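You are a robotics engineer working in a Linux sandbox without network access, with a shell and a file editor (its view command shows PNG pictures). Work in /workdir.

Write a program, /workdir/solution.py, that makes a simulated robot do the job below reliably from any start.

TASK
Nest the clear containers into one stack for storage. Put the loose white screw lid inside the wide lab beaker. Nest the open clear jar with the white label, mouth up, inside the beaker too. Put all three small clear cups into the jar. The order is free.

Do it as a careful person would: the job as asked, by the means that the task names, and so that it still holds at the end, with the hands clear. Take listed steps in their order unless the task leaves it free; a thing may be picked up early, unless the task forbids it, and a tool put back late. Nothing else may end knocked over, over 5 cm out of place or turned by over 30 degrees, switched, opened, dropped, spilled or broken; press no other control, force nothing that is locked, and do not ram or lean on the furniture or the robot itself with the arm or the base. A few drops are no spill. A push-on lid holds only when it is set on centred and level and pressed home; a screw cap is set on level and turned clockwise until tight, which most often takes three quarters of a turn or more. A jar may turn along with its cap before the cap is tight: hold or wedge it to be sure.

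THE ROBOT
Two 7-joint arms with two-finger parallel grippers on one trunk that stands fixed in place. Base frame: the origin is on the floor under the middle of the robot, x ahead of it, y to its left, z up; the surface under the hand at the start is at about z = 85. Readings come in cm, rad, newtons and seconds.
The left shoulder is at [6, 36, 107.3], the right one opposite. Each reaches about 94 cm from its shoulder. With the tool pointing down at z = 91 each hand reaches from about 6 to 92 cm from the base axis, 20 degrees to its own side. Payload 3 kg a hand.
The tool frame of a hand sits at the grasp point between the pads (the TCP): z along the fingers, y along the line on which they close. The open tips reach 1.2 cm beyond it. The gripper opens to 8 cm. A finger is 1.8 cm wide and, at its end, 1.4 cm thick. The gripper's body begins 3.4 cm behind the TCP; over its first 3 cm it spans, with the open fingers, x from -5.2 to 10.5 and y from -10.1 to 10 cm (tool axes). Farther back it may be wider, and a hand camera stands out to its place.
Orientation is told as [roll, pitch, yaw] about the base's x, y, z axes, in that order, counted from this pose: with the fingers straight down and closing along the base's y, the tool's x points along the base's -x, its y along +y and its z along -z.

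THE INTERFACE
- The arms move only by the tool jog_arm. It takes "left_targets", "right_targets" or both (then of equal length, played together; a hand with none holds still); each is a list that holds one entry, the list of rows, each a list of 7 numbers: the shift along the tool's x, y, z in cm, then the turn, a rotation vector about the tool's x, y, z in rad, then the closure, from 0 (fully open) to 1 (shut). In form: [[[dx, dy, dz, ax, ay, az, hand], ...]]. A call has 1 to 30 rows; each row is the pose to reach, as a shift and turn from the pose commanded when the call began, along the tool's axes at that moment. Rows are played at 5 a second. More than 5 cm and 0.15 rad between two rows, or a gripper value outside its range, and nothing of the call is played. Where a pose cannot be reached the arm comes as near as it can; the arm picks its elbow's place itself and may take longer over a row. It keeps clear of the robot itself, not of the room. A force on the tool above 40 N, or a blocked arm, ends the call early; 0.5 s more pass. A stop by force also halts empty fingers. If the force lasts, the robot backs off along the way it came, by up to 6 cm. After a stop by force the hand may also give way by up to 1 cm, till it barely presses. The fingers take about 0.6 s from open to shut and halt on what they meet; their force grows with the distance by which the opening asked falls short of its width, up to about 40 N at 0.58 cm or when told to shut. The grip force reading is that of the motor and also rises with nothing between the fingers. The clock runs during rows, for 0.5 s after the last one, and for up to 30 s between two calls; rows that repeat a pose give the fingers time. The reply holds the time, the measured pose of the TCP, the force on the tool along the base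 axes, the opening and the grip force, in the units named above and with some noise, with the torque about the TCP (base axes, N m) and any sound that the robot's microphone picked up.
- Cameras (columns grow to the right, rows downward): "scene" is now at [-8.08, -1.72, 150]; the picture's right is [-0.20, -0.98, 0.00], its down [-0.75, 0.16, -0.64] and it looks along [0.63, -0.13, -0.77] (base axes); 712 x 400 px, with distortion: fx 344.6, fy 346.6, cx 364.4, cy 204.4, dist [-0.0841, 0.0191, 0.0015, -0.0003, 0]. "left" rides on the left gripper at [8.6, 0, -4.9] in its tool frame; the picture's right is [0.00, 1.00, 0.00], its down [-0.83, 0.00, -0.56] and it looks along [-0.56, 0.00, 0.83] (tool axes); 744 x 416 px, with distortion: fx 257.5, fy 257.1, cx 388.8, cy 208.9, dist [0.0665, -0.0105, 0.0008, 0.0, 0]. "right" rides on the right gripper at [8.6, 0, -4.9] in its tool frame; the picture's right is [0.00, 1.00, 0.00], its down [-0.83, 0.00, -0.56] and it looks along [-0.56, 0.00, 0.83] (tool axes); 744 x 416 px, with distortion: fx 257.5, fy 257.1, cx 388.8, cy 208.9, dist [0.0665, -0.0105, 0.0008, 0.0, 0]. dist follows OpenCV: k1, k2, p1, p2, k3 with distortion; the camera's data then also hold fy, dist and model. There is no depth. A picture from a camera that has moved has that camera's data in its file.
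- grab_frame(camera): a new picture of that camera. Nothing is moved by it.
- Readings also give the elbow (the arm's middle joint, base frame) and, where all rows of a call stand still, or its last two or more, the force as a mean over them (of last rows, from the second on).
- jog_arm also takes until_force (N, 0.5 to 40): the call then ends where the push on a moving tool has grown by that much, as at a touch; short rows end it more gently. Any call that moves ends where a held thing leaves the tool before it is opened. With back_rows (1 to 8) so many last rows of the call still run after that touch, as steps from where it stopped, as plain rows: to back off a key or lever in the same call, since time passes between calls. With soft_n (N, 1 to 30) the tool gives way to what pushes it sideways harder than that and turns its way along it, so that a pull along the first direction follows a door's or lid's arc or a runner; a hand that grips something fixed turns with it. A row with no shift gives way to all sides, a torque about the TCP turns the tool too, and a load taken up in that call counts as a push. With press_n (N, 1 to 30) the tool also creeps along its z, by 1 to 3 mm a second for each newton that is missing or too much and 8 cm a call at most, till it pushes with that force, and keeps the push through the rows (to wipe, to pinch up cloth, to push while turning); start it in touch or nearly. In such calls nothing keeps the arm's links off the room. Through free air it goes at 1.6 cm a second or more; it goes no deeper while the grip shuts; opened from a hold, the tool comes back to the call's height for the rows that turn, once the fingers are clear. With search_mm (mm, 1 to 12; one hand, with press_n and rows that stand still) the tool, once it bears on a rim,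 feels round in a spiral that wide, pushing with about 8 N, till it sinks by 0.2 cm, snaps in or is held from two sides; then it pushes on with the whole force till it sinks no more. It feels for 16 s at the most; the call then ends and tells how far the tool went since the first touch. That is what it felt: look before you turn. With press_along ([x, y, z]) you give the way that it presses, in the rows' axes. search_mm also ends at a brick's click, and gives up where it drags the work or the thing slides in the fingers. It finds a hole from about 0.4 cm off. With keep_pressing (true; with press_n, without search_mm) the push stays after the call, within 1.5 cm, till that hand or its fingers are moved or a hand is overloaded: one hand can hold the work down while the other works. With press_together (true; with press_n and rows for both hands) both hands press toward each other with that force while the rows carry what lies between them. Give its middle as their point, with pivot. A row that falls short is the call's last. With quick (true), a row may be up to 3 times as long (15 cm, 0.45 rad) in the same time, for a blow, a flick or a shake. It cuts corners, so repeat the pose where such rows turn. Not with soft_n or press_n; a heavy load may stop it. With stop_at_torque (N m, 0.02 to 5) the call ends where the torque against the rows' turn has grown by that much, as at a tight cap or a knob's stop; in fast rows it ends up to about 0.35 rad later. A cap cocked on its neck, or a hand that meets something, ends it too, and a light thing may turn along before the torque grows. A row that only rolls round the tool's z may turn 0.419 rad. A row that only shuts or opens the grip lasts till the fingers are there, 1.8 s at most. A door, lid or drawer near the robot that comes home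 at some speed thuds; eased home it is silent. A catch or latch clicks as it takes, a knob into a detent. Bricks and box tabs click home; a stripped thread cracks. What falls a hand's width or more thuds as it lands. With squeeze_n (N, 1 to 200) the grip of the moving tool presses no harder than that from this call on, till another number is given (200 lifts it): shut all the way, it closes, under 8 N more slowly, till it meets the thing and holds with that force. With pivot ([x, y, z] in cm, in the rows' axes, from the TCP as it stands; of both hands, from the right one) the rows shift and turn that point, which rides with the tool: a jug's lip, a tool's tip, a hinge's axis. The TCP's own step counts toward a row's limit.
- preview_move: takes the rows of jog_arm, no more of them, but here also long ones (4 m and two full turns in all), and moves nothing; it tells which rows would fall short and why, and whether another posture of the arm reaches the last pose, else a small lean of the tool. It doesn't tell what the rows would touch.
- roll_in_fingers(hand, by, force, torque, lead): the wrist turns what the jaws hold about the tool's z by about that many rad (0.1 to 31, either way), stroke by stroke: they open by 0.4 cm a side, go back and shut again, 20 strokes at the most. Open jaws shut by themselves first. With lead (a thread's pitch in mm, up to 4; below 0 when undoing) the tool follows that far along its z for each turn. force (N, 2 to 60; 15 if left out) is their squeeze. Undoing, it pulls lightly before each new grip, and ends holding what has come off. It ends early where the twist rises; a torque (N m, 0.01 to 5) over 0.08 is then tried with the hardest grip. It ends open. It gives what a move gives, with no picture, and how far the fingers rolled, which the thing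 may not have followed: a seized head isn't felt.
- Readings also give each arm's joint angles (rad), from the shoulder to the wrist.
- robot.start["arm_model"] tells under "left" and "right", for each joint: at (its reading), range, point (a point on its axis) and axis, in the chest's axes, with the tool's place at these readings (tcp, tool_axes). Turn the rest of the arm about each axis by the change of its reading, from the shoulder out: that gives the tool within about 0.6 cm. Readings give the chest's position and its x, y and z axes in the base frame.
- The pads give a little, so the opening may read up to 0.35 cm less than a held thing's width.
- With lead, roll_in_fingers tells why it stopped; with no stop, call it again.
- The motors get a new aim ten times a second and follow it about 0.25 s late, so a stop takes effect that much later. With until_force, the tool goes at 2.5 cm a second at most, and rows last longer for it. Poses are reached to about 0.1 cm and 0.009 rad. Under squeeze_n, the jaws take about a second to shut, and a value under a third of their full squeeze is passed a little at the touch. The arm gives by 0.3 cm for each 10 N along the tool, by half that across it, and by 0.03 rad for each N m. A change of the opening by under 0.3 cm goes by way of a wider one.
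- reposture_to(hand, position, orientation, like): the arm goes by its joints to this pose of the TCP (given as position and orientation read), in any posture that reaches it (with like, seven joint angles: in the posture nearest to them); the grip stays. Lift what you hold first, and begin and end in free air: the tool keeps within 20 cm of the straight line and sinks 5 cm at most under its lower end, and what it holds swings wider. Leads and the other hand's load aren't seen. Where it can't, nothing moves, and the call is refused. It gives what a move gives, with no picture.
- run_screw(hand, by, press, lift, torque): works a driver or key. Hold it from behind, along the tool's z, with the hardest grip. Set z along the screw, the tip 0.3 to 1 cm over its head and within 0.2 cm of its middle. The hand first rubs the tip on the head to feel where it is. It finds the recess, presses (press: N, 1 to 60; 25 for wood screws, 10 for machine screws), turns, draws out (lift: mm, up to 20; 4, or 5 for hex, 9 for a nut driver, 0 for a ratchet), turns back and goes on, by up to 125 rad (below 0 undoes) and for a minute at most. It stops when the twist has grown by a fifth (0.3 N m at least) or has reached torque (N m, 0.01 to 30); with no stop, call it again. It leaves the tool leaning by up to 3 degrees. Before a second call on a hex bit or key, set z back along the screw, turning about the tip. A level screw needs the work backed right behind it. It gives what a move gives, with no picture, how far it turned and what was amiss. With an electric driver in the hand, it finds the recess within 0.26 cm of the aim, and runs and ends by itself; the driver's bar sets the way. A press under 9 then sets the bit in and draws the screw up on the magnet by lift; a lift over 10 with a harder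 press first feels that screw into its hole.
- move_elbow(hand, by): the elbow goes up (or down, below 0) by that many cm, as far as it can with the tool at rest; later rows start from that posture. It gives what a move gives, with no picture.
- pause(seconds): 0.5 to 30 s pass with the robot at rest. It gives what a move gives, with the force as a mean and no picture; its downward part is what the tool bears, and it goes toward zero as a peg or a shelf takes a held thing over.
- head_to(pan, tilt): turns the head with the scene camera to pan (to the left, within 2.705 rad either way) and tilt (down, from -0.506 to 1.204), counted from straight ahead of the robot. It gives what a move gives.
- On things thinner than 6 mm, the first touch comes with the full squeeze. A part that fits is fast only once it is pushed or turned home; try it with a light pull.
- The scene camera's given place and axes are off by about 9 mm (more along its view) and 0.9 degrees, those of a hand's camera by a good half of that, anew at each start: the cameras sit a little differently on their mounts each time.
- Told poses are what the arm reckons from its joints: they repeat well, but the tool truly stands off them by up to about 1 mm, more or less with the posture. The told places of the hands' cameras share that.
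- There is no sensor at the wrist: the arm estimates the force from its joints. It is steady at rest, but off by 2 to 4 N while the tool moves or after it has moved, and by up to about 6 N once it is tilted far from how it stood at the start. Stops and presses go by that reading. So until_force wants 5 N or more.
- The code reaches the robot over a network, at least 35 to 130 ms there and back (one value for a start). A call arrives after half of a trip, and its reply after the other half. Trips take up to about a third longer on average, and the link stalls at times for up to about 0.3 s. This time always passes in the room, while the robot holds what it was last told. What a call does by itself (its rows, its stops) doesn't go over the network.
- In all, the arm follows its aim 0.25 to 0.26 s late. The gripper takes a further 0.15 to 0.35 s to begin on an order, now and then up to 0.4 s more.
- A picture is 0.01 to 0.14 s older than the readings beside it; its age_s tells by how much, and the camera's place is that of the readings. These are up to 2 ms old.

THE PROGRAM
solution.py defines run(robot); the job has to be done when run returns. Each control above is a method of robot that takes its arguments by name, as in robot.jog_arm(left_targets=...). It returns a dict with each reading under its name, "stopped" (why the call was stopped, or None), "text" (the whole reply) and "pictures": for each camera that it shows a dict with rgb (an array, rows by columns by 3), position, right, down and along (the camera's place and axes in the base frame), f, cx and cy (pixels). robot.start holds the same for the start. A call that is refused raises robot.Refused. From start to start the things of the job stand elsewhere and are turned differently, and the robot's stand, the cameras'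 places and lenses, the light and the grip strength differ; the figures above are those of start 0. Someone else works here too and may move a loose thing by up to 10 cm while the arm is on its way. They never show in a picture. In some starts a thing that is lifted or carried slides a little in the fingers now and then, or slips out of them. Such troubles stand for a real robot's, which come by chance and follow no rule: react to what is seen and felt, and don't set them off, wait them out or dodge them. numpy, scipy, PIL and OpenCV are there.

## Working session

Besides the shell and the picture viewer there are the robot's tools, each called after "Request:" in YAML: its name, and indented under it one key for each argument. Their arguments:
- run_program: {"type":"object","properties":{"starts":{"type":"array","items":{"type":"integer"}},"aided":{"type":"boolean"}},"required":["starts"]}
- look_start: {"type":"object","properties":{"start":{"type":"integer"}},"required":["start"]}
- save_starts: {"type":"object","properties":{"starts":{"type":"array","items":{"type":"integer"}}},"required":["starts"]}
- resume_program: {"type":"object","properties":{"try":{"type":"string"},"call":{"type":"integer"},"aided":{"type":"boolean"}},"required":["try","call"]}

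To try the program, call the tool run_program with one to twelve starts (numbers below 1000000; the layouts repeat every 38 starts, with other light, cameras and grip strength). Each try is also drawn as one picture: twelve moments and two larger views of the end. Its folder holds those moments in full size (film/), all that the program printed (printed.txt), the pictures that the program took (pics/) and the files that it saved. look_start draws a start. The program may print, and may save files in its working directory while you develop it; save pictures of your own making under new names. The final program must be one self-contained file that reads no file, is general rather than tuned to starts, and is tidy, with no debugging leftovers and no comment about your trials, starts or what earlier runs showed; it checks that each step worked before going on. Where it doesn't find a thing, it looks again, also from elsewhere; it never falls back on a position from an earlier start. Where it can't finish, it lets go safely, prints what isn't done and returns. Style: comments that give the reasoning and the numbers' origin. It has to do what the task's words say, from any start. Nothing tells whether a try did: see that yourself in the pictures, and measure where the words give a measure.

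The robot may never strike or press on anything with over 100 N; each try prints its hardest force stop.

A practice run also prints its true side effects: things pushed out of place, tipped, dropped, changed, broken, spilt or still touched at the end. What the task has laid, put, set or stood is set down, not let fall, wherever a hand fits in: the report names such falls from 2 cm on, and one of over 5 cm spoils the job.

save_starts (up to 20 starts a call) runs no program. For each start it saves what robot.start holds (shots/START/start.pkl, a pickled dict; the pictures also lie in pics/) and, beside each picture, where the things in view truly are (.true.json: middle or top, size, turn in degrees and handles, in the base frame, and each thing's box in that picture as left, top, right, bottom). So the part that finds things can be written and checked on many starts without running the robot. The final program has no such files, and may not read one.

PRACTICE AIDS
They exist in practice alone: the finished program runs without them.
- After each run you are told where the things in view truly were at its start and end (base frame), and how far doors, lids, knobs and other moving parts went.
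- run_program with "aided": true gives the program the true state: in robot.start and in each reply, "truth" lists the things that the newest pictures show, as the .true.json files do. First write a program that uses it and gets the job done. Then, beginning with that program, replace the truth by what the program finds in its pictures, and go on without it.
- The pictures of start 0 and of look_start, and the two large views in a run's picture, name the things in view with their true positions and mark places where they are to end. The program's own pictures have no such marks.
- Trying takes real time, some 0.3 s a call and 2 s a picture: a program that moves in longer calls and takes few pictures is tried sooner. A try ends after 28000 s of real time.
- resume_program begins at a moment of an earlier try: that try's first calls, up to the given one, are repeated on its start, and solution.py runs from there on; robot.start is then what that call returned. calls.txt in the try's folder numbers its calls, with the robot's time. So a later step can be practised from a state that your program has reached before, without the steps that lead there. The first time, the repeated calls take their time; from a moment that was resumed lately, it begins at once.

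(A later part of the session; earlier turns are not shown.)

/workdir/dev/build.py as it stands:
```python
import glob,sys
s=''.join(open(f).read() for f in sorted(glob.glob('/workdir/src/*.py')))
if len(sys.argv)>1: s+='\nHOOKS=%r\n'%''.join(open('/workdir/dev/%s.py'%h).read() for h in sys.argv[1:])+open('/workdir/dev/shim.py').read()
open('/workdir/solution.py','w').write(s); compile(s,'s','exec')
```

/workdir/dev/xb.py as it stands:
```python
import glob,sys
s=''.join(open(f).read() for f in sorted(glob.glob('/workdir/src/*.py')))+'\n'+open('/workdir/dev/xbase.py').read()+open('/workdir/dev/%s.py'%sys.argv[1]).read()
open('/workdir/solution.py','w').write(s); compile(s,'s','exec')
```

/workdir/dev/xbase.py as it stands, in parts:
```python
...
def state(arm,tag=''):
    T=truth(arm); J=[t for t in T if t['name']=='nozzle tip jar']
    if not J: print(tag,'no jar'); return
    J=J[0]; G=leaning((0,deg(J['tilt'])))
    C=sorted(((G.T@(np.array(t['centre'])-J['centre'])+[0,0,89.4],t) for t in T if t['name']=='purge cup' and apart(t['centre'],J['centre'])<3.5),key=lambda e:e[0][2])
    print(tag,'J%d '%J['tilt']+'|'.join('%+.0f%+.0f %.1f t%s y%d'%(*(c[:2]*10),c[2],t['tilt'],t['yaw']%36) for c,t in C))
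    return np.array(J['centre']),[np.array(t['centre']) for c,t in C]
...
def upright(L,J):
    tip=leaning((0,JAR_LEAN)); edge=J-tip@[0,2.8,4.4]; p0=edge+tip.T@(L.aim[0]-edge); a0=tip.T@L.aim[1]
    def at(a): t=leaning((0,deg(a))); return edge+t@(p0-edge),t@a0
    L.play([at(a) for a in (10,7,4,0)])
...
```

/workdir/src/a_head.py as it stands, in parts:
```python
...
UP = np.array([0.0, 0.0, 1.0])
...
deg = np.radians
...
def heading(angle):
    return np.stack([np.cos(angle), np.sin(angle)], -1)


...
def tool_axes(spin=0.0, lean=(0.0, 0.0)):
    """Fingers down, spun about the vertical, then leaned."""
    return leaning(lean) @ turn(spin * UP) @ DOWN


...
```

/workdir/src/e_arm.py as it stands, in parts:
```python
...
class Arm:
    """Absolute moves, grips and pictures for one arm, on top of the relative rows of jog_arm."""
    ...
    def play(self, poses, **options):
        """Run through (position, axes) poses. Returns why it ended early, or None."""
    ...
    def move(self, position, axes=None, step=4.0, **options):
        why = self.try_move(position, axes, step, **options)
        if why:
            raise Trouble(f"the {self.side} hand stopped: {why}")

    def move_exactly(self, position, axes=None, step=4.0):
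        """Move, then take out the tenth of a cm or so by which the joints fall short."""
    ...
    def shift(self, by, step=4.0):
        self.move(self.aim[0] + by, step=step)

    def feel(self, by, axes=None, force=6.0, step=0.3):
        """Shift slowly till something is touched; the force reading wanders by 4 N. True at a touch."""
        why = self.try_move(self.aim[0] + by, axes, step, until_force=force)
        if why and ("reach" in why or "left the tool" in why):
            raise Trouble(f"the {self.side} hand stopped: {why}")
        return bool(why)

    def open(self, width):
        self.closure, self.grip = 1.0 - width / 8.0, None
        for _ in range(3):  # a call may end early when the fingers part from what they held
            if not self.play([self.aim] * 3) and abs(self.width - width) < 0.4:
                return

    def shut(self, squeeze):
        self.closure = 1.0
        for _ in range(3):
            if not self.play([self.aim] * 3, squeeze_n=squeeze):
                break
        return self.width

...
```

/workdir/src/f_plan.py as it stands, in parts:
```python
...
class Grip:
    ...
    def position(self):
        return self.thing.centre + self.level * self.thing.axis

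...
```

```bash
cd /workdir && python3 dev/build.py && cp solution.py dev/clean_v1.py; cat dev/st.py; ls runs | tail -22; python3 dev/st.py runs/057_* 2>&1 | cut -c1-170 | head -60; cat dev/lean2.py | head -50
```

```text
import pickle,sys,numpy as np
for d in sys.argv[1:]:
    V=pickle.load(open(d+'/views.pkl','rb')); last=None; print(d)
    for i,(h,p,T,pose) in enumerate(V):
        J=[t for t in T if t['name']=='nozzle tip jar']
        if not J: continue
        J=J[0]; a=np.radians(J['tilt']); G=np.array([[1,0,0],[0,np.cos(a),-np.sin(a)],[0,np.sin(a),np.cos(a)]])
        C=sorted(((G.T@(np.array(t['centre'])-J['centre'])+[0,0,89.4],t) for t in T if t['name']=='purge cup' and np.linalg.norm(np.array(t['centre'][:2])-J['centre'][:2])<2.5),key=lambda e:e[0][2])
        s='J%d/%d '%(J['tilt'],J['yaw']%30)+' | '.join('%+.1f %+.1f %.1f t%s y%d'%(*c,t['tilt'],t['yaw']%36) for c,t in C)
        if C and s!=last: print(' ',i,s); last=s
052_start19
053_start19
054_start19
055_start15
055_start19
056_start15
056_start57
057_start1
057_start15
057_start19
057_start26
057_start6
057_start8
058_start19
059_start19
060_start19
061_start19
062_start19
063_start19
064_start19
065_start19
066_start19
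runs/057_start1
  70 J13/15 -0.1 -0.6 87.6 t6 y14
runs/057_start15
  33 J0/15 +0.4 -0.6 87.6 t7 y22
runs/057_start19
  32 J13/15 +0.0 -0.6 87.6 t8 y4
  34 J13/15 +0.0 -0.6 87.6 t9 y4
  35 J0/15 +0.0 -0.6 87.5 t5 y5 | -0.3 +0.1 91.5 t9 y14
  37 J0/15 +0.0 -0.6 87.5 t5 y4 | -0.2 +0.2 91.5 t8 y14
  38 J0/15 +0.0 -0.4 87.4 t0 y3 | +0.0 +0.3 91.4 t8 y14 | +0.1 +0.0 94.0 t7 y16
  53 J0/15 +0.0 -0.5 87.4 t1 y2 | +0.0 +0.3 91.4 t8 y14 | +0.0 -0.1 94.0 t8 y16
  54 J0/15 +0.1 -0.5 87.4 t0 y3 | +0.0 +0.2 91.4 t8 y14 | +0.1 -0.1 94.1 t8 y16
runs/057_start26
  49 J0/15 -0.2 -0.7 87.5 t5 y1
runs/057_start6
  34 J13/14 +0.3 -0.5 87.5 t9 y6
  37 J0/14 +0.1 -0.5 87.5 t2 y4 | -0.1 -0.3 91.3 t8 y18
  39 J0/14 +0.1 -0.5 87.5 t1 y4 | -0.1 -0.3 91.3 t8 y18
  40 J0/14 +0.0 -0.3 87.4 t0 y3 | +0.0 -0.1 90.6 t6 y21 | +0.1 +0.1 93.2 t5 y22
  41 J0/15 -0.1 -0.3 87.4 t0 y4 | -0.1 -0.2 90.7 t6 y22 | +0.1 +0.1 93.3 t6 y24
  42 J0/15 -0.2 -0.4 87.4 t0 y5 | -0.2 -0.2 90.6 t7 y22 | +0.0 +0.0 93.3 t6 y24
runs/057_start8
  63 J13/14 +0.5 -0.5 87.6 t7 y21
  66 J0/15 +0.0 -0.2 87.5 t2 y7 | +0.0 -0.1 90.2 t3 y15
def rx(a): return Rot.from_rotvec([a,0,0]).as_matrix()
def rz(a): return Rot.from_rotvec([0,0,a]).as_matrix()
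def rv(v): return Rot.from_rotvec(v).as_matrix()
class S: G=rx(np.radians(13))
def state(b,tag):
    T=b.snap('right')['truth']; J=[t for t in T if t['name']=='nozzle tip jar'][0]; G=S.G
    C=sorted(((G.T@(np.array(t['centre'])-J['centre'])+[0,0,89.4],t) for t in T if t['name']=='purge cup' and np.linalg.norm(np.array(t['centre'])-J['centre'])<9 and (t['centre'][2]>87.3)),key=lambda e:e[0][2])
    if tag: print(tag,'J%d/%d'%(J['tilt'],J['yaw']%30),'|'.join('%+.0f%+.0f %.1f t%s y%d'%(*(c[:2]*10),c[2],t['tilt'],t['yaw']%36) for c,t in C))
    return np.array(J['centre'])+G@[0,0,4.4],[c[2] for c,t in C]
def at(M,h,t=(-.11,0),tw=0,piv=0):
    Q=S.G@rv([*t,0]); return M-S.G@[0,0,piv]+Q@[0,0,h+piv],Q@rz(tw)@toolR()
def cone(b,M,h,hend,tw,feed=.15,amp=.11,fmax=4,n=25,stop=None,show=5):
    f0=b.f()[2]
    for rev in range(n):
        dz=feed if b.f()[2]-f0<fmax else 0
        path(b,[at(M,h-dz*i/8,amp*min(1,rev+i/8)*np.array([-np.cos(i*np.pi/4),np.sin(i*np.pi/4)]),tw,.6) for i in range(1,9)]); h-=dz
        c=state(b,'f%.0f h%.1f'%(b.f()[2]-f0,h) if rev%show==show-1 else '')[1]
        if h<hend or b.last['stopped'] or (stop and stop(c)): break
    path(b,[at(M,h,(0,0),tw)]*2); state(b,'end%d h%.1f f%.0f'%(rev,h,b.f()[2]-f0)); return h
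def wrap(a,p): return (a+p/2)%p-p/2
def setup(b,BETA,jy=15):
    R=toolR(); W=np.array([59.3,-1])
    b.h='left'; b.move([45,30,118],R)
    b.h='right'; J=np.array([64,3.]); Rj=toolR(yaw=np.radians(wrap(157-15,30)))
    a=b.pick(J,94.1,Rj,sq=20,pre=.1,name='nozzle tip jar',zc=89.4); Rj=toolR(yaw=np.radians(jy-15))
    b.move([*a,94.6]); b.go([*W,94.6],Rj); b.down(94.05,step=.3); b.hand(.1); b.down(104); J=b.near(W,89.4,'nozzle tip jar'); b.move([62,-22,108],R)
    b.h='left'; b.move([46,10,112],RB,astep=.14); b.move([48,J[1],92.5],RB); b.go([J[0]-4,J[1],91.2],RB); b.go([*J,90.5],RB,step=1)
    b.hand(1.,squeeze_n=25); E=np.array([J[0],J[1]-2.75,85]); p=b.cmd['left'][0]-E
    L=[(E+rx(BETA*k/5)@p-[0,0,.01*k],rx(BETA*k/5)@RB) for k in range(6)]; path(b,L[1:]); b.h='right'; S.G=rx(BETA)
    return J,L
def fetch(b,a,J):
    R=toolR(); b.move([*a,106],R,step=4.5); t=b.find(a); Rc=toolR(yaw=np.radians(wrap(t['yaw'],36)))
    a=b.pick(np.array(t['centre'][:2]),89.65,Rc,sq=12); b.move([*a,91]); b.move([66,-9,91],R); b.move([66,-9,103],R); b.move([*J,103],R)
    return b.w()>3
```

```bash
cd /workdir && cat dev/two.py | cut -c1-220; for f in dev/e3[5-9].py dev/e4[01].py; do echo "== $f"; cut -c1-200 $f | head -24; done | head -120
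```

```text
RB=toolR(tilt=np.radians(80))
def rel(b,tag=''):
    T=b.snap('right')['truth']
    J=[t for t in T if t['name']=='nozzle tip jar']
    if not J: print(tag,'no jar'); return
    J=J[0]
    C=sorted(((np.array(t['centre'])-J['centre'],t) for t in T if t['name']=='purge cup' and np.linalg.norm((np.array(t['centre'])-J['centre'])[:2])<3),key=lambda e:e[0][2])
    print(tag,'A%.1f Jt%s'%(b.pose('right')[0][2],J.get('tilt')),'|'.join('%+.0f%+.0f %.1f t%s y%d'%(*(c[:2]*10),t['centre'][2],t.get('tilt'),(t['yaw']-J['yaw'])%36) for c,t in C))
    return C
def path(b,poses,**k):
    p0,Rc=b.cmd[b.h]
    return b.jog([[*map(float,Rc.T@(p-p0)),*map(float,Rot.from_matrix(Rc.T@R).as_rotvec()),float(b.grip[b.h])] for p,R in poses],**k)
def wobble(b,J,z,zend,amp=.11,feed=.15,fmax=5,n=8,zp=93.2,maxrev=25,R=None,twist=0,show=1):
    R=toolR() if R is None else R
    f0=b.f()[2]; a0=0
    for rev in range(maxrev):
        dz=feed if b.f()[2]-f0<fmax else 0; P=[]
        for i in range(1,n+1):
            a=2*np.pi*i/n; m=amp*min(1,rev+i/n); G=Rot.from_rotvec([m*np.cos(a),m*np.sin(a),0]).as_matrix()@Rot.from_rotvec([0,0,twist*np.sin(rev+i/n)]).as_matrix()
            P.append((np.array([*J,zp])+G@[0,0,z-dz*i/n-zp],G@R))
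        z-=dz; path(b,P)
        if rev%show==show-1: rel(b,'f%.0f'%(b.f()[2]-f0))
        if z<zend or b.last['stopped']: break
    path(b,[(np.array([*J,z]),R)]*2); rel(b,'end')
    return z
def lean(J,z,R,t,tw=0,zp=93.4,off=0):
    # bottom swings toward the tool's -x (away from the camera)
    G=Rot.from_rotvec(-t*R[:,1]).as_matrix(); Q=G@R@Rot.from_rotvec([0,0,tw]).as_matrix()
    return np.array([*J,zp])-off*R[:,0]+G@[0,0,z-zp],Q
def twist(b,J,z,zend,R,t=.15,amp=.14,feed=.15,fmax=2.5,maxrev=16,show=3):
    path(b,[lean(J,z,R,t*k/3) for k in(1,2,3)]); f0=b.f()[2]
    for rev in range(maxrev):
        dz=feed if b.f()[2]-f0<fmax else -feed/2
        path(b,[lean(J,z-dz*i/8,R,t,amp*np.sin(i*np.pi/4)) for i in range(1,9)]); z-=dz
        if rev%show==show-1: rel(b,'f%.0f'%(b.f()[2]-f0))
        if z<zend or b.last['stopped']: break
    rel(b,'end'); return z
def inj(b,tag=''):
    T=b.snap()['truth']; P,Q=b.pose()
    J=[t for t in T if t['name']=='nozzle tip jar']
    if not J: print(tag,'no jar'); return
    J=J[0]; G=Q@R0
    C=sorted(((G.T@(np.array(t['centre'])-J['centre']),t) for t in T if t['name']=='purge cup' and np.linalg.norm(np.array(t['centre'])-J['centre'])<8),key=lambda e:e[0][2])
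    print(tag,'|'.join('%+.0f%+.0f %.1f'%(*(c[:2]*10),c[2]+89.4) for c,t in C)); return [c[2]+89.4 for c,t in C]
def tumble(b,J,tilts=(55,70,85),turns=2):
    R=toolR(); b.move([*J,102],R,g=.1); J=b.near(J,89.4,'nozzle tip jar'); b.go([*J,98.5],R); b.down(94.0); b.hand(1.,squeeze_n=20); inj(b,'grip')
    P=np.array([62,-12,110.]); b.move([*J,106],R); b.move(P,R)
    for t in tilts:
        T=lambda s:toolR(tilt=np.radians(t),spin=s)
        b.move(P,T(0),astep=.14); inj(b,'t%d'%t)
        for k in range(turns):
            for s in(-1.6,0,1.6,0): b.move(P,T(s),astep=.4)
            inj(b,' roll')
        b.move(P,R,astep=.14); c=inj(b,'up')
        if not c or c[-1]<90.6: break
    b.move([*J,106],R); b.move([*J,95],R); b.down(94.0,step=.3); b.hand(.1); b.down(103); rel(b,'down')
== dev/e35.py
def cu(b,tag,a):
    t=b.find(a); print(tag,'z%.2f w%.2f g%.1f f%.1f'%(b.z(),b.w(),b.last['right_gripper_force'],b.f()[2]),np.round(np.array(t['centre'])-[*b.pose()[0][:2],0],1),t['tilt'],t['yaw'])
def run(robot):
    b=Bot(robot); R=toolR(); b.h='left'; b.move([45,30,118],R); b.h='right'
    a=np.array([65,-25.]); b.move([*a,100],R,g=1.); t=b.find(a); a=np.array(t['centre'][:2])
    y=np.radians((t['yaw']+18+18)%36-18); R=toolR(yaw=y); print(np.degrees(y))
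    b.go([*a,91],R); b.hand(1.,squeeze_n=10)
    for d in (.3,.5,.7,.9,1.1):
        b.down(90.2-d,step=.15); cu(b,'in %.1f'%d,a)
        if b.f()[2]>5: break
        b.hand(1-.8/8,n=5); cu(b,'  open',a)
        b.down(91.2-d,step=.4); cu(b,'  lift',a); b.down(90.3-d,step=.3)
        b.hand(1.,n=5); b.down(91,step=.4); cu(b,'  shut',a)
    b.down(94); b.snap(); b.save()
== dev/e36.py
def run(robot):
    b=Bot(robot); rng=np.random.default_rng(int(robot.start['pictures']['scene']['rgb'].sum()))
    J,L=setup(b,np.radians(13)); top=0
    for i,a in enumerate(([68,-7],[65,-25],[59,-26])):
        if not fetch(b,a,J): return
        tw=np.radians(18+rng.uniform(-6,6))
        if i==2 and top<91.6: b.h='left'; path(b,L[-2::-1]); b.h='right'; S.G=np.eye(3)
        M=state(b,'')[0]+[*rng.normal(0,.04,2),0]; h=max(3.5,top-93.8+2.6+4.6); b.move(*at(M,h+1,(-.06,0),tw)); b.go(*at(M,h,(-.06,0),tw))
        if b.w()<3: return
        if top>91.6 or i==2:
            h=top-93.8+2.6+3.1; b.move(*at(M,h,(0,0),tw),step=.4); state(b,'in')
            h=cone(b,M,h,1.75,tw,stop=lambda c:i==1 and c[0]<88)
        if i<2 and state(b,'')[1][:1]<[88] or i==0: b.move(*at(M,1.7,tw=tw),step=.4); state(b,'pre%.0f'%np.degrees(tw))
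        b.hand(.35); b.move(*at(M,10,tw=tw)); top=state(b,'put')[1][-1]
        if top>93 and i<2: break
== dev/e37.py
def run(robot):
    b=Bot(robot,{'left':1.,'right':1.}); b.h='right'
    M,c=state(b,'start'); h=np.linalg.norm(b.pose()[0]-M); n=len(c); print(h)
    b.move(*at(M,h,(0,0)))
    h=cone(b,M,h,1.75,0,stop=lambda c:c[n-2]<91.4,fmax=3,show=3)
== dev/e38.py
D=1.5
def fetch(b,a,J):
    R=toolR(); b.move([*a,106],R,step=4.5); t=b.find(a); Rc=toolR(yaw=np.radians(wrap(t['yaw'],36)))
    a=b.pick(np.array(t['centre'][:2]),90.2-D,Rc,sq=15); b.move([*a,90]); b.move([66,-9,90],R); b.move([66,-9,102],R); b.move([*J,102],R)
    return b.w()>3
def run(robot):
    b=Bot(robot); rng=np.random.default_rng(int(robot.start['pictures']['scene']['rgb'].sum()))
    J,L=setup(b,np.radians(13)); top=0
    for i,a in enumerate(([68,-7],[65,-25],[59,-26])):
        if not fetch(b,a,J): break
        tw=np.radians(18+rng.uniform(-8,8))
        if i==2: b.h='left'; path(b,L[-2::-1]); b.h='right'; S.G=np.eye(3)
        t=(-.11*(i<2),0)
        M=state(b,'')[0]+[*rng.normal(0,.06,2),0]; h=max(4.6,top-93.8+2.6+3.7); b.move(*at(M,h+1,(t[0]/2,0),tw)); b.go(*at(M,h,(t[0]/2,0),tw)); b.snap(tag='above%d'%i)
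        if b.w()<3: break
        b.move(*at(M,max(1.7,top-93.8+2.6+2.3),t,tw),step=.4); state(b,'pre%.0f'%np.degrees(tw))
        b.hand(.35); b.move(*at(M,4.6,t,tw)); top=state(b,'put')[1][-1]; b.move(*at(M,10,t,tw))
        if top>91.7 and i<2: break
    else:
        b.hand(1-2.6/8); h=top+2-93.8+1.5; b.move(*at(M,h,(0,0))); f0=b.f()[2]
        for k in range(14):
            if b.f()[2]-f0<14: h-=.25
            path(b,[at(M+.06*np.array([np.cos(j*np.pi/2),np.sin(j*np.pi/2),0]),h,(0,0)) for j in range(4)])
            c=state(b,'f%.0f'%(b.f()[2]-f0) if k%3==2 else '')[1]
== dev/e39.py
def tR(y,t,r): return Rot.from_euler('zyx',[y,-t,r],degrees=True).as_matrix()@R0
VIEWS=[(64,32,112,-25,10,0),(72,22,107,25,0,0),(76,26,116,0,-10,0),(70,8,110,-35,0,-15),(62,2,106,30,20,15),(77,6,115,10,0,10)]
def run(robot):
    b=Bot(robot); out=[]
    for h,sg in(('left',1),('right',-1)): b.h=h; b.move([45,sg*38,120],toolR())
    for h,sg in(('left',1),('right',-1)):
        b.h=h
        for x,y,z,yaw,t,r in VIEWS:
            b.move([x,sg*y,z],tR(sg*yaw,t,sg*r),step=4.5,astep=.14); b.hand(0,n=1); r=b.snap(); out.append((h,r['pictures'][h],r['truth'],b.pose()))
        b.move([45,sg*38,120],toolR(),step=4.5)
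    pickle.dump(out,open('views.pkl','wb'))
    b.h='left'
    r=robot.preview_move(left_targets=[[[-60,0,0,0,0,0,0]]]); print({k:v for k,v in r.items() if k!='pictures'})
== dev/e40.py
def run(robot):
    b=Bot(robot); b.h='left'; b.move([45,38,120],toolR()); b.h='right'
    b.move([76,-26,116],toolR(tilt=-np.radians(10))); print(b.last['text']); print([k for k in b.last if 'right' not in k and 'left' not in k])
    b.move([77,-26,116]); print(b.last['text'][:400])
    b.move([60,-26,116]); print(b.pose()[0])
    b.h='left'; b.move([76,10,112],toolR(tilt=np.radians(30),spin=-1.5)); b.move([70,10,112],toolR(tilt=np.radians(30),spin=-3.1)); print(b.last['left_joint angles'])
    b.move([55,12,112],toolR(tilt=0,spin=-1.57)); b.h='right'; b.move([55,-12,112],toolR(tilt=np.radians(55),yaw=1.57)); b.snap()
    b.h='left'; b.move([55,12,112],toolR()); b.snap('right')
== dev/e41.py
import pickle
class Camera: pass
SURVEY=[(64,32,112,-20,0,0),(66,14,110,25,8,0),(64,-4,112,-10,15,-10),(74,22,113,-90,15,8),(76,27,114,-165,30,0),(76,4,114,-195,30,-12)]
def run(robot):
    A=[Arm(robot,s) for s in('left','right')]; out=[]
    for a in A: a.move([45,a.sign*38,120],DOWN)
    for a in A:
        for x,y,z,sp,lx,ly in SURVEY:
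            a.move([x,a.sign*y,z],tool_axes(a.sign*deg(sp),deg([lx,a.sign*ly]))); a.play([a.aim])
            r=robot.grab_frame(camera=a.side); out.append((a.side,r['pictures'][a.side],r['truth'],(a.position,a.axes,a.width)))
        a.move([45,a.sign*38,120],DOWN)
    pickle.dump(out,open('views.pkl','wb'))
```

```bash
cd /workdir && for f in dev/y[5-7].py; do echo "== $f"; cut -c1-220 $f; done; for r in 063 064 065; do cut -c1-150 runs/${r}_start19/printed.txt | head -30; done
```

```text
== dev/y5.py
def run(robot):
    L,R=Arm(robot,'left'),Arm(robot,'right'); L.closure=1.0; R.closure=1-R.width/8
    R.shift(3*UP); J,C=state(R,'start'); upright(L,J); J,C=state(R,'up'); mouth=J+4.4*UP
    ax=tool_axes(deg(180)); R.move(J+12*UP,ax); R.open(4.0); c=mouth+ax[:,1]*2.7
    R.move_exactly(c+2*UP); t=R.feel(-3.1*UP,step=0.3); p=R.aim[0].copy(); state(R,'in %s depth %.2f f%s'%(t,mouth[2]-R.position[2]+1.2,R.force.round()))
    for r in (0.45,0.7):
      for a in (180,225,270,315,0,90):
        why=R.try_move(p+np.append(r*heading(deg(a)),0)); state(R,'r%s a%d %s f%s'%(r,a,why,R.force.round()))
    R.move(p); R.shift(5*UP,step=1.5); state(R,'out')
== dev/y6.py
def run(robot):
    L,R=Arm(robot,'left'),Arm(robot,'right'); L.closure=1.0; R.closure=1-R.width/8
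    R.shift(3*UP); J,C=state(R,'start'); upright(L,J); J,C=state(R,'up'); mouth=J+4.4*UP
    ax=tool_axes(deg(180)); R.move(J+12*UP,ax); R.open(4.0); c=mouth+ax[:,1]*2.0   # pad plane on the axis
    R.move_exactly(c+2*UP+[0,-1.0,0]); t=R.feel(-3.5*UP,step=0.3); c[2]=R.aim[0][2]; state(R,'in %s depth %.2f f%s'%(t,mouth[2]-R.position[2]+1.2,R.force.round()))
    for x,y in ((0,1.3),(0,1.5),(0,1.7),(0,1.1),(0.3,1.5),(-0.3,1.5),(0,1.0)):
        why=R.try_move(c+[x,-y,0]); state(R,'%s %s (%.2f) %s f%s'%(x,y,(c-R.position)[1],why,R.force.round()))
    R.shift(5*UP,step=1.5); state(R,'out')
== dev/y7.py
def run(robot):
    L,R=Arm(robot,'left'),Arm(robot,'right'); L.closure=1.0; R.closure=1-R.width/8
    R.shift(3*UP); J,C=state(R,'start'); upright(L,J); release(L); J,C=state(R,'up'); mouth=J+4.4*UP
    R.move(J+12*UP,tool_axes(0)); R.open(4.0)
    R.move_exactly(*fpose(mouth,0,-1)); t=R.feel(-4.2*UP,step=0.3); d=mouth[2]-R.position[2]+1.2; state(R,'in %s depth %.2f f%s'%(t,d,R.force.round()))
    d-=0.35; R.move(*fpose(mouth,0,d))
    for amp in (10,16):
      for a in (270,315,0,45,90,135,180,225):
        why=R.try_move(*fpose(mouth,0,d,amp*heading(deg(a)),piv=0.3)); state(R,'%s %s %s f%s'%(amp,a,why,R.force.round()))
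    R.move(*fpose(mouth,0,d)); R.shift(5*UP,step=1.5); state(R,'out')
start J13 +0-6 87.6 t8 y3|-3-0 91.6 t16 y16
up J0 -1-6 87.6 t5 y3|-3+1 91.5 t7 y15
in False depth 2.23 f[0. 0. 1.] J0 +0-6 87.5 t5 y5|-3+1 91.5 t9 y14
r0.45 a180 None f[ 3. -1. -1.] J0 +1-6 87.5 t4 y5|-2+2 91.5 t9 y14
r0.45 a225 None f[ 1.  2. -1.] J0 +1-6 87.5 t4 y5|-2+2 91.5 t8 y14
r0.45 a270 None f[-2.  3. -1.] J0 +1-6 87.5 t4 y5|-1+0 91.5 t5 y15
r0.45 a315 None f[-6.  2. -1.] J0 +1-6 87.5 t4 y5|-1+0 91.5 t3 y16
r0.45 a0 None f[-5.  1.  0.] J0 +1-5 87.5 t3 y5|-1+0 91.5 t2 y16
r0.45 a90 None f[ 1. -2. -1.] J0 +1-6 87.5 t4 y5|-1+0 91.5 t2 y16
r0.7 a180 None f[ 6.  0. -2.] J0 +1-5 87.5 t4 y5|-1+0 91.5 t2 y16
r0.7 a225 None f[ 3.  4. -1.] J0 +1-6 87.5 t3 y5|-1-1 91.5 t2 y16
r0.7 a270 None f[-1.  3. -1.] J0 +1-6 87.5 t3 y4|+0-1 91.5 t2 y17
r0.7 a315 None f[-5.  1.  1.] J0 +1-6 87.5 t3 y4|+1-1 91.5 t2 y18
r0.7 a0 None f[-4.  1. -0.] J0 +1-6 87.5 t3 y4|+1-1 91.5 t2 y18
r0.7 a90 None f[ 1. -5.  0.] J0 +0-5 87.5 t3 y4|+0+0 91.5 t1 y19
out J0 +0-6 87.5 t2 y3|+0-1 91.5 t1 y19
start J13 +0-6 87.6 t8 y3|-3-0 91.6 t16 y16
up J0 -1-6 87.5 t5 y3|-3+1 91.5 t7 y15
in True depth 2.06 f[-0.  0. -1.] J0 +2-5 87.5 t2 y2|-1+2 91.5 t7 y13
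0 1.3 (1.22) None f[-2.  7. -0.] J0 +2-5 87.5 t1 y1|-1+1 91.5 t6 y12
0 1.5 (1.35) None f[-3.  8. -0.] J0 +2-5 87.5 t1 y1|-1+1 91.5 t5 y11
0 1.7 (1.48) None f[-2. 11. -1.] J0 +1-5 87.5 t1 y1|-2+1 91.5 t5 y11
0 1.1 (1.15) None f[-2.  3.  0.] J0 +1-5 87.4 t1 y1|-2+1 91.4 t5 y11
0.3 1.5 (1.31) None f[-7.  8.  0.] J0 +2-4 87.4 t1 y1|+0+1 91.5 t4 y11
-0.3 1.5 (1.44) None f[2. 7. 0.] J0 +1-4 87.4 t1 y0|-1+1 91.5 t4 y11
0 1.0 (1.13) None f[-1.  2.  1.] J0 +1-5 87.4 t1 y0|-1+1 91.4 t4 y11
out J0 +2-5 87.4 t1 y33|+0-1 91.5 t2 y12
start J13 +0-6 87.6 t8 y3|-3-0 91.6 t16 y16
up J0 -1-6 87.5 t5 y3|-3+1 91.5 t8 y15
in False depth 2.97 f[-0.  1.  3.] J0 +0-6 87.5 t6 y3|-2+1 91.5 t8 y15
10 270 None f[ 1. -0.  3.] J0 +0-6 87.6 t6 y3|-2+0 91.5 t8 y15
10 315 None f[ 2. -0. -1.] J1 -1-5 87.6 t5 y3|-3+1 91.5 t8 y15
10 0 None f[1. 0. 1.] J5 +1-7 87.6 t4 y4|-4+2 91.5 t7 y16
10 45 None f[1. 1. 0.] J7 +2-6 87.6 t4 y9|-4+1 91.4 t8 y21
10 90 None f[ 0.  1. -1.] J7 +3-7 87.6 t6 y11|-5+2 91.5 t6 y23
10 135 None f[ 1.  1. -1.] J6 +3-6 87.6 t5 y13|-4+1 91.4 t6 y25
10 180 None f[ 1.  1. -2.] J0 +2-5 87.5 t4 y20|-3+0 91.5 t8 y32
10 225 None f[ 0.  1. -2.] J0 +2-5 87.5 t4 y20|-3+0 91.5 t8 y33
16 270 None f[ 1.  0. -2.] J0 +2-6 87.5 t4 y21|-3+0 91.5 t8 y33
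16 315 None f[ 0.  1. -1.] J0 +2-5 87.5 t3 y20|-3+1 91.5 t9 y32
16 0 None f[-0.  0.  1.] J8 +4-6 87.6 t6 y24|-5+2 91.4 t7 y0
16 45 None f[0. 0. 2.] J11 +6-5 87.6 t10 y31|-6+1 91.4 t9 y8
16 90 None f[ 1.  1. -2.] J11 +6-4 87.5 t11 y2|-6+1 91.4 t9 y15
16 135 None f[ 1.  0. -1.] J11 +5-3 87.5 t10 y10|-4-0 91.4 t12 y23
16 180 None f[ 0.  1. -2.] J13 +6-1 87.5 t12 y16|-4+1 91.4 t12 y28
16 225 None f[ 0.  0. -3.] J17 +4-1 87.4 t16 y16|-3+0 91.5 t18 y27
out J0 +5-1 87.4 t1 y15|-3+0 91.5 t8 y28
```

```bash
cd /workdir && cat > dev/y9.py <<'E'
def run(robot):
    L,R=Arm(robot,'left'),Arm(robot,'right'); L.closure=1.0; R.closure=1-R.width/8
    R.shift(3*UP); J,C=state(R,'start'); upright(L,J); J,C=state(R,'up'); mouth=J+4.4*UP
    ax=tool_axes(deg(180)); R.move(J+12*UP,ax); R.open(6.0); c=mouth+ax[:,1]*3.0+1.2*UP   # pad plane on the axis, tip at the mouth
    for a in (0,30,-30,60,-60):
        mid=c+[0,-0.7,0]; w=np.append(heading(deg(a-90)),0)*1.0
        R.move_exactly(mid+0.5*UP); t=R.feel(-1.9*UP,step=0.5); mid=mid-1.4*UP
        R.move(mid+w,step=0.4); state(R,'a%d t%d push f%s'%(a,t,R.force.round()))
        R.move(mid+w+0.35*UP,step=0.2); state(R,'  up f%s'%R.force.round())
        t=R.feel(-1.5*UP,force=10.); z=R.position[2]; s=state(R,'  down t%d %.2f f%s'%(t,c[2]-z,R.force.round()))
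        R.move([*mid[:2],z+0.2]); R.move(mid+2.5*UP,step=1.5); J,C=state(R,' out')
        if C[1][2]<90.4: break
E
python3 dev/xb.py y9
```

```text
(no output)
```

Request:
resume_program:
  try: "057_start19"
  call: 308
  aided: true

```text
start 19: the program ran to its end; ended at 503 s after 33 calls; force stops 0; side effects: tip jar is still touched; picture: runs/067_start19/film.png
truly, at the start (base frame, cm): lid middle [61.0, -8.0, 85.7], turned -90.0 degrees; lab beaker middle [59.7, 13.4, 89.7], turned 7.0 degrees; nozzle tip jar middle [64.0, 3.2, 89.4], turned 157.0 degrees; purge cup middle [67.5, -7.4, 87.0], turned 6.0 degrees; purge cup middle [64.9, -25.1, 87.0], turned 107.0 degrees; purge cup middle [58.8, -26.1, 87.0], turned 69.0 degrees; nozzle tip middle [74.0, 19.5, 86.5], turned -90.0 degrees; nozzle tip middle [74.0, 16.0, 86.5], turned -90.0 degrees; nozzle tip middle [74.0, 23.0, 86.5], turned -90.0 degrees; nozzle tip middle [74.0, 12.5, 86.5], turned -90.0 degrees; sponge middle [76.0, -26.0, 86.6]; lid middle [86.0, -12.0, 97.3], turned -90.0 degrees; lab balance tare button middle [84.4, 26.0, 91.1], slid to -0.0 (shut 0.0, open 0.2); degreaser spray bottle trigger middle [93.0, -34.9, 103.0], turned to -0.0 degrees (shut 0.0, open 20.0)
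truly, at the end (base frame, cm): lab beaker middle [59.7, 13.4, 89.7], turned 7.0 degrees; nozzle tip jar middle [59.7, -3.0, 89.4], turned 75.0 degrees; purge cup middle [59.5, -2.9, 87.4], turned 125.0 degrees; purge cup middle [59.5, -2.9, 90.1], turned 18.0 degrees; sponge middle [76.0, -26.0, 86.6]; label printer middle [96.3, 5.5, 90.5], turned -90.0 degrees; degreaser spray bottle middle [92.0, -32.0, 96.2], turned 110.0 degrees; printer power switch middle [97.5, 9.5, 97.0], turned to 90.0 degrees (shut 0.0, open 90.0); degreaser spray bottle trigger middle [93.0, -34.9, 103.0], turned to -0.0 degrees (shut 0.0, open 20.0)
truly, parts that move: lab balance tare button slides from 0 (shut) to 2 (open) mm: -0 at the start, -0 to -0 on the way, -0 at the end; degreaser spray bottle trigger turns from 0 (shut) to 20 (open) degrees: -0 at the start, -0 to -0 on the way, -0 at the end; printer power switch turns from 0 (shut) to 90 (open) degrees: 90 at the start, 90 to 90 on the way, 90 at the end; lab balance side door slides from 0 (shut) to 108 (open) mm: 0 at the start, 0 to 0 on the way, 0 at the end
start J13 +0-6 87.6 t8 y3|-3-0 91.6 t16 y16
up J0 -1-6 87.6 t5 y3|-3+1 91.5 t7 y15
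a0 t0 push f[-0.  6. -1.] J0 +1-6 87.5 t4 y5|-3+1 91.5 t8 y14
  up f[-1.  5. -3.] J0 +0-6 87.5 t4 y5|-3-1 91.5 t9 y14
  down t0 2.35 f[-2.  5.  2.] J0 +0-5 87.4 t0 y21|+0-3 90.4 t7 y18
 out J0 -1-4 87.4 t0 y20|-1-2 90.4 t7 y19
a30 t0 push f[-2.  3. -1.] J0 -2-2 87.4 t0 y17|-1-1 90.2 t4 y17
  up f[-1.  4. -3.] J0 -2-3 87.4 t0 y17|-1-2 90.1 t4 y17
  down t1 1.82 f[-0.  2. -0.] J0 -2+1 87.4 t0 y17|-1+1 90.1 t4 y18
 out J0 -2+1 87.4 t1 y17|-2+1 90.1 t3 y18
```

Request:
resume_program:
  try: "057_start6"
  call: 378
  aided: true

```text
start 6: the program ran to its end; ended at 605 s after 31 calls; force stops 0; side effects: tip jar is still touched; picture: runs/068_start6/film.png
truly, at the start (base frame, cm): lid middle [71.0, 2.0, 85.7], turned -90.0 degrees; lab beaker middle [83.2, 3.5, 89.7], turned 19.0 degrees; nozzle tip jar middle [75.9, 33.2, 89.4], turned 9.0 degrees; purge cup middle [77.2, 20.0, 87.0], turned -163.0 degrees; purge cup middle [94.0, -28.1, 87.0], turned 19.0 degrees; purge cup middle [69.7, -13.2, 87.0], turned 98.0 degrees
truly, at the end (base frame, cm): lid middle [83.4, 3.5, 86.1], turned -90.0 degrees; lab beaker middle [83.2, 3.5, 89.7], turned 18.0 degrees; nozzle tip jar middle [69.9, 6.0, 89.4], turned 14.0 degrees; purge cup middle [69.9, 5.5, 87.5], turned 148.0 degrees; purge cup middle [69.9, 5.8, 90.2], turned 51.0 degrees; purge cup middle [69.7, -13.2, 87.0], turned 98.0 degrees; nozzle tip middle [84.0, 22.5, 86.5], turned -90.0 degrees; nozzle tip middle [84.0, 26.0, 86.5], turned -90.0 degrees; sponge middle [86.0, -16.0, 86.6]; lid middle [96.0, -2.0, 97.3], turned -90.0 degrees; alcohol bottle middle [96.0, -2.0, 91.4], turned -90.0 degrees; nozzle tip middle [84.0, 29.5, 86.5], turned -90.0 degrees; white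 print button middle [104.0, 13.5, 96.6], slid to -0.0 (shut 0.0, open 0.4); lab balance tare button middle [94.4, 36.0, 91.1], slid to -0.0 (shut 0.0, open 0.2); label printer middle [106.3, 15.5, 90.5], turned -90.0 degrees; degreaser spray bottle middle [102.0, -22.0, 96.2], turned 110.0 degrees
truly, parts that move: lab balance tare button slides from 0 (shut) to 2 (open) mm: -0 at the start, -0 to -0 on the way, -0 at the end; lab balance side door slides from 0 (shut) to 108 (open) mm: 0 at the start, 0 to 0 on the way, 0 at the end; white print button slides from 0 (shut) to 4 (open) mm: -0 at the start, -0 to -0 on the way, -0 at the end; printer power switch turns from 0 (shut) to 90 (open) degrees: 90 at the start, 90 to 90 on the way, 90 at the end; degreaser spray bottle trigger turns from 0 (shut) to 20 (open) degrees: -0 at the start, -0 to -0 on the way, -0 at the end
start J13 +1-4 87.5 t14 y6|-1-3 91.2 t5 y18
up J0 +1-5 87.5 t4 y6|-1-3 91.3 t9 y17
a0 t0 push f[-1.  3. -0.] J0 +1-4 87.4 t0 y4|+0-2 91.3 t8 y17
  up f[-0.  3. -4.] J0 +0-4 87.4 t0 y4|-1-3 91.4 t8 y17
  down t0 2.38 f[-1.  3.  2.] J0 +0-4 87.4 t0 y4|+0-3 90.5 t7 y17
 out J0 +0-4 87.5 t1 y3|+0-2 90.5 t7 y16
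a30 t0 push f[-3.  2. -2.] J0 +0-5 87.5 t1 y2|+0-3 90.5 t8 y15
  up f[-2.  3. -3.] J0 +0-6 87.5 t3 y1|+0-3 90.6 t9 y14
  down t0 2.20 f[-3.  4.  3.] J0 +0-4 87.5 t5 y4|+0-1 90.2 t5 y15
 out J0 +0-5 87.5 t5 y4|+0-2 90.2 t5 y15
```

```bash
cd /workdir && grep -n "drop_in" runs/057_start19/trace.txt | head -12 | cut -c1-140; sed -n 1,3p runs/057_start19/calls.txt | cut -c1-200
```

```text
217:252 r 65.04 -25.02 101.45 s-2 l-0,0 w3.57 f0,1,-2 travel<drop_in<cups_into_jar 
218:253 r 59.72 -5.68 101.45 s18 l0,10 w3.57 f1,0,-2 travel<drop_in<cups_into_jar 
219:254 r 59.71 -5.66 99.88 s18 l0,10 w3.57 f0,0,-2 travel<drop_in<cups_into_jar 
220:255 r 59.71 -5.67 98.86 s18 l0,10 w3.57 f1,0,-2 move_exactly<drop_in<cups_into_jar 
221:256 r 59.67 -5.72 98.91 s18 l-0,10 w3.57 f0,0,-3 move_exactly<drop_in<cups_into_jar 
222:257 r 59.69 -5.17 95.99 s18 l-0,7 w3.57 f-0,-1,-2 feel<drop_in<cups_into_jar 
223:258 r 59.68 -5.13 95.99 s18 l-0,7 w3.57 f-0,-1,-2 move_exactly<drop_in<cups_into_jar 
224:259 r 59.69 -5.14 95.95 s18 l-0,7 w5.19 f-0,-1,-2 open<drop_in<cups_into_jar 
225:260 r 59.67 -5.48 99.20 s18 l-0,7 w5.19 f-0,0,-2 drop_in<cups_into_jar<work 
257:297 r 58.93 -25.96 101.45 s67 l0,0 w3.57 f-0,-1,-2 travel<drop_in<cups_into_jar 
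258:298 r 59.72 -5.73 101.44 s18 l-0,10 w3.57 f2,1,-2 travel<drop_in<cups_into_jar 
259:299 r 59.73 -5.70 99.85 s18 l-0,10 w3.57 f1,1,-0 travel<drop_in<cups_into_jar 
1 1.6 s jog_arm
2 2.8 s jog_arm
3 4.0 s jog_arm
```

```bash
cd /workdir && cat > dev/y10.py <<'E'
def fp(mouth,way,out,depth,op=6.0):
    ax=tool_axes(deg(180)+way); return mouth+ax@[0,op/2+out,depth-1.2],ax
def in_neck(R,mouth):
    R.move(*fp(mouth,0,1.2,-1.0,1.8)); R.open(1.8); R.move_exactly(*fp(mouth,0,1.1,-0.6,1.8)); t=R.feel(-1.6*UP,step=0.4); w=R.shut(5.); f=R.force.round(); R.open(1.8); R.shift(2.5*UP)
    state(R,'pinch t%d w%.2f f%s'%(t,w,f)); return w
def rub(R,mouth,way,tw,d0=1.2):
    R.move(*fp(mouth,way,0.7,-1.0)); R.open(6.0); R.move_exactly(*fp(mouth,way,0.7,-0.6)); t=R.feel(-(d0+0.6)*UP,step=0.5)
    R.move(*fp(mouth,way,1.7,d0),step=0.4); R.move(*fp(mouth,way,1.7,d0-0.3),step=0.2); state(R,' up t%d f%s'%(t,R.force.round()))
    for k in range(2):
        why=R.play([fp(mouth,way+tw*np.sin(2*np.pi*s),1.7,d0-0.3+(2.7-d0)*(k+s)/2) for s in np.arange(1,17)/16],until_force=10.)
        state(R,' down %s %.2f f%s'%(bool(why),mouth[2]+1.2-R.position[2],R.force.round()))
        if why: break
    d=mouth[2]+1.2-R.position[2]; R.move(*fp(mouth,way,0.7,d-0.1)); R.move(*fp(mouth,way,0.7,-1.0),step=1.0); return state(R,'out')
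def run(robot):
    L,R=Arm(robot,'left'),Arm(robot,'right'); L.closure=1.0; R.closure=1.0
    R.shift(2*UP); J,C=state(R,'start'); upright(L,J); J,C=state(R,'up'); mouth=J+4.4*UP
    R.move(mouth+6*UP,tool_axes(deg(5))); R.move_exactly(mouth+4.7*UP); R.feel(-3*UP); R.open(5.2); R.shift(4*UP); state(R,'dropped')
    R.move(mouth+8*UP,tool_axes(deg(90))); R.move(mouth+8*UP,tool_axes(deg(180)))
    for way,tw in ((0,0),(0,18),(15,18),(-15,18)):
        if in_neck(R,mouth)<0.7: break
        rub(R,mouth,deg(way),deg(tw))
E
python3 dev/xb.py y10
```

```text
(no output)
```

Request:
resume_program:
  try: "057_start19"
  call: 256
  aided: true

```text
start 19: the program ran to its end; ended at 462 s after 42 calls; force stops 0; side effects: tip jar is still touched; picture: runs/069_start19/film.png
truly, at the start (base frame, cm): lid middle [61.0, -8.0, 85.7], turned -90.0 degrees; lab beaker middle [59.7, 13.4, 89.7], turned 7.0 degrees; nozzle tip jar middle [64.0, 3.2, 89.4], turned 157.0 degrees; purge cup middle [67.5, -7.4, 87.0], turned 6.0 degrees; purge cup middle [64.9, -25.1, 87.0], turned 107.0 degrees; purge cup middle [58.8, -26.1, 87.0], turned 69.0 degrees; nozzle tip middle [74.0, 19.5, 86.5], turned -90.0 degrees; nozzle tip middle [74.0, 16.0, 86.5], turned -90.0 degrees; nozzle tip middle [74.0, 23.0, 86.5], turned -90.0 degrees; nozzle tip middle [74.0, 12.5, 86.5], turned -90.0 degrees; sponge middle [76.0, -26.0, 86.6]; lid middle [86.0, -12.0, 97.3], turned -90.0 degrees; lab balance tare button middle [84.4, 26.0, 91.1], slid to -0.0 (shut 0.0, open 0.2); degreaser spray bottle trigger middle [93.0, -34.9, 103.0], turned to -0.0 degrees (shut 0.0, open 20.0)
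truly, at the end (base frame, cm): lid middle [60.0, 13.4, 86.1], turned -114.0 degrees; lab beaker middle [59.7, 13.4, 89.7], turned 7.0 degrees; nozzle tip jar middle [59.7, -3.0, 89.4], turned 75.0 degrees; purge cup middle [71.3, -10.6, 87.0], turned -146.0 degrees; purge cup middle [60.1, -3.2, 87.4], turned 132.0 degrees; purge cup middle [58.8, -26.1, 87.0], turned 69.0 degrees; nozzle tip middle [74.0, 12.5, 86.5], turned -90.0 degrees; nozzle tip middle [74.0, 16.0, 86.5], turned -90.0 degrees; nozzle tip middle [74.0, 19.5, 86.5], turned -90.0 degrees; lid middle [86.0, -12.0, 97.3], turned -90.0 degrees; alcohol bottle middle [86.0, -12.0, 91.4], turned -90.0 degrees; sponge middle [76.0, -26.0, 86.6]; nozzle tip middle [74.0, 23.0, 86.5], turned -90.0 degrees; white print button middle [94.0, 3.5, 96.6], slid to -0.0 (shut 0.0, open 0.4); lab balance tare button middle [84.4, 26.0, 91.1], slid to -0.0 (shut 0.0, open 0.2); label printer middle [96.3, 5.5, 90.5], turned -90.0 degrees
truly, parts that move: lab balance tare button slides from 0 (shut) to 2 (open) mm: -0 at the start, -0 to -0 on the way, -0 at the end; degreaser spray bottle trigger turns from 0 (shut) to 20 (open) degrees: -0 at the start, -0 to -0 on the way, -0 at the end; lab balance side door slides from 0 (shut) to 108 (open) mm: 0 at the start, 0 to 0 on the way, 0 at the end; white print button slides from 0 (shut) to 4 (open) mm: -0 at the start, -0 to -0 on the way, -0 at the end; printer power switch turns from 0 (shut) to 90 (open) degrees: 90 at the start, 90 to 90 on the way, 90 at the end
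start J13 -1+7 98.9 t10 y19
up J0 -1-26 99.3 t10 y19
dropped J0 -1+0 92.0 t2 y7
pinch t0 w0.88 f[-1.  5. -1.] J0 -1-3 91.8 t9 y7
 up t0 f[-0.  6. -4.] J0 +0-3 91.9 t8 y7
 down False 1.46 f[-1.  4.  3.] J0 +0-3 91.8 t8 y7
 down False 2.22 f[-0.  4.  3.] J0 +0-3 91.7 t9 y7
out J0 +4-2 87.4 t0 y24
pinch t0 w0.48 f[ 1.  4. -2.] J0 +4-2 87.4 t0 y24
```

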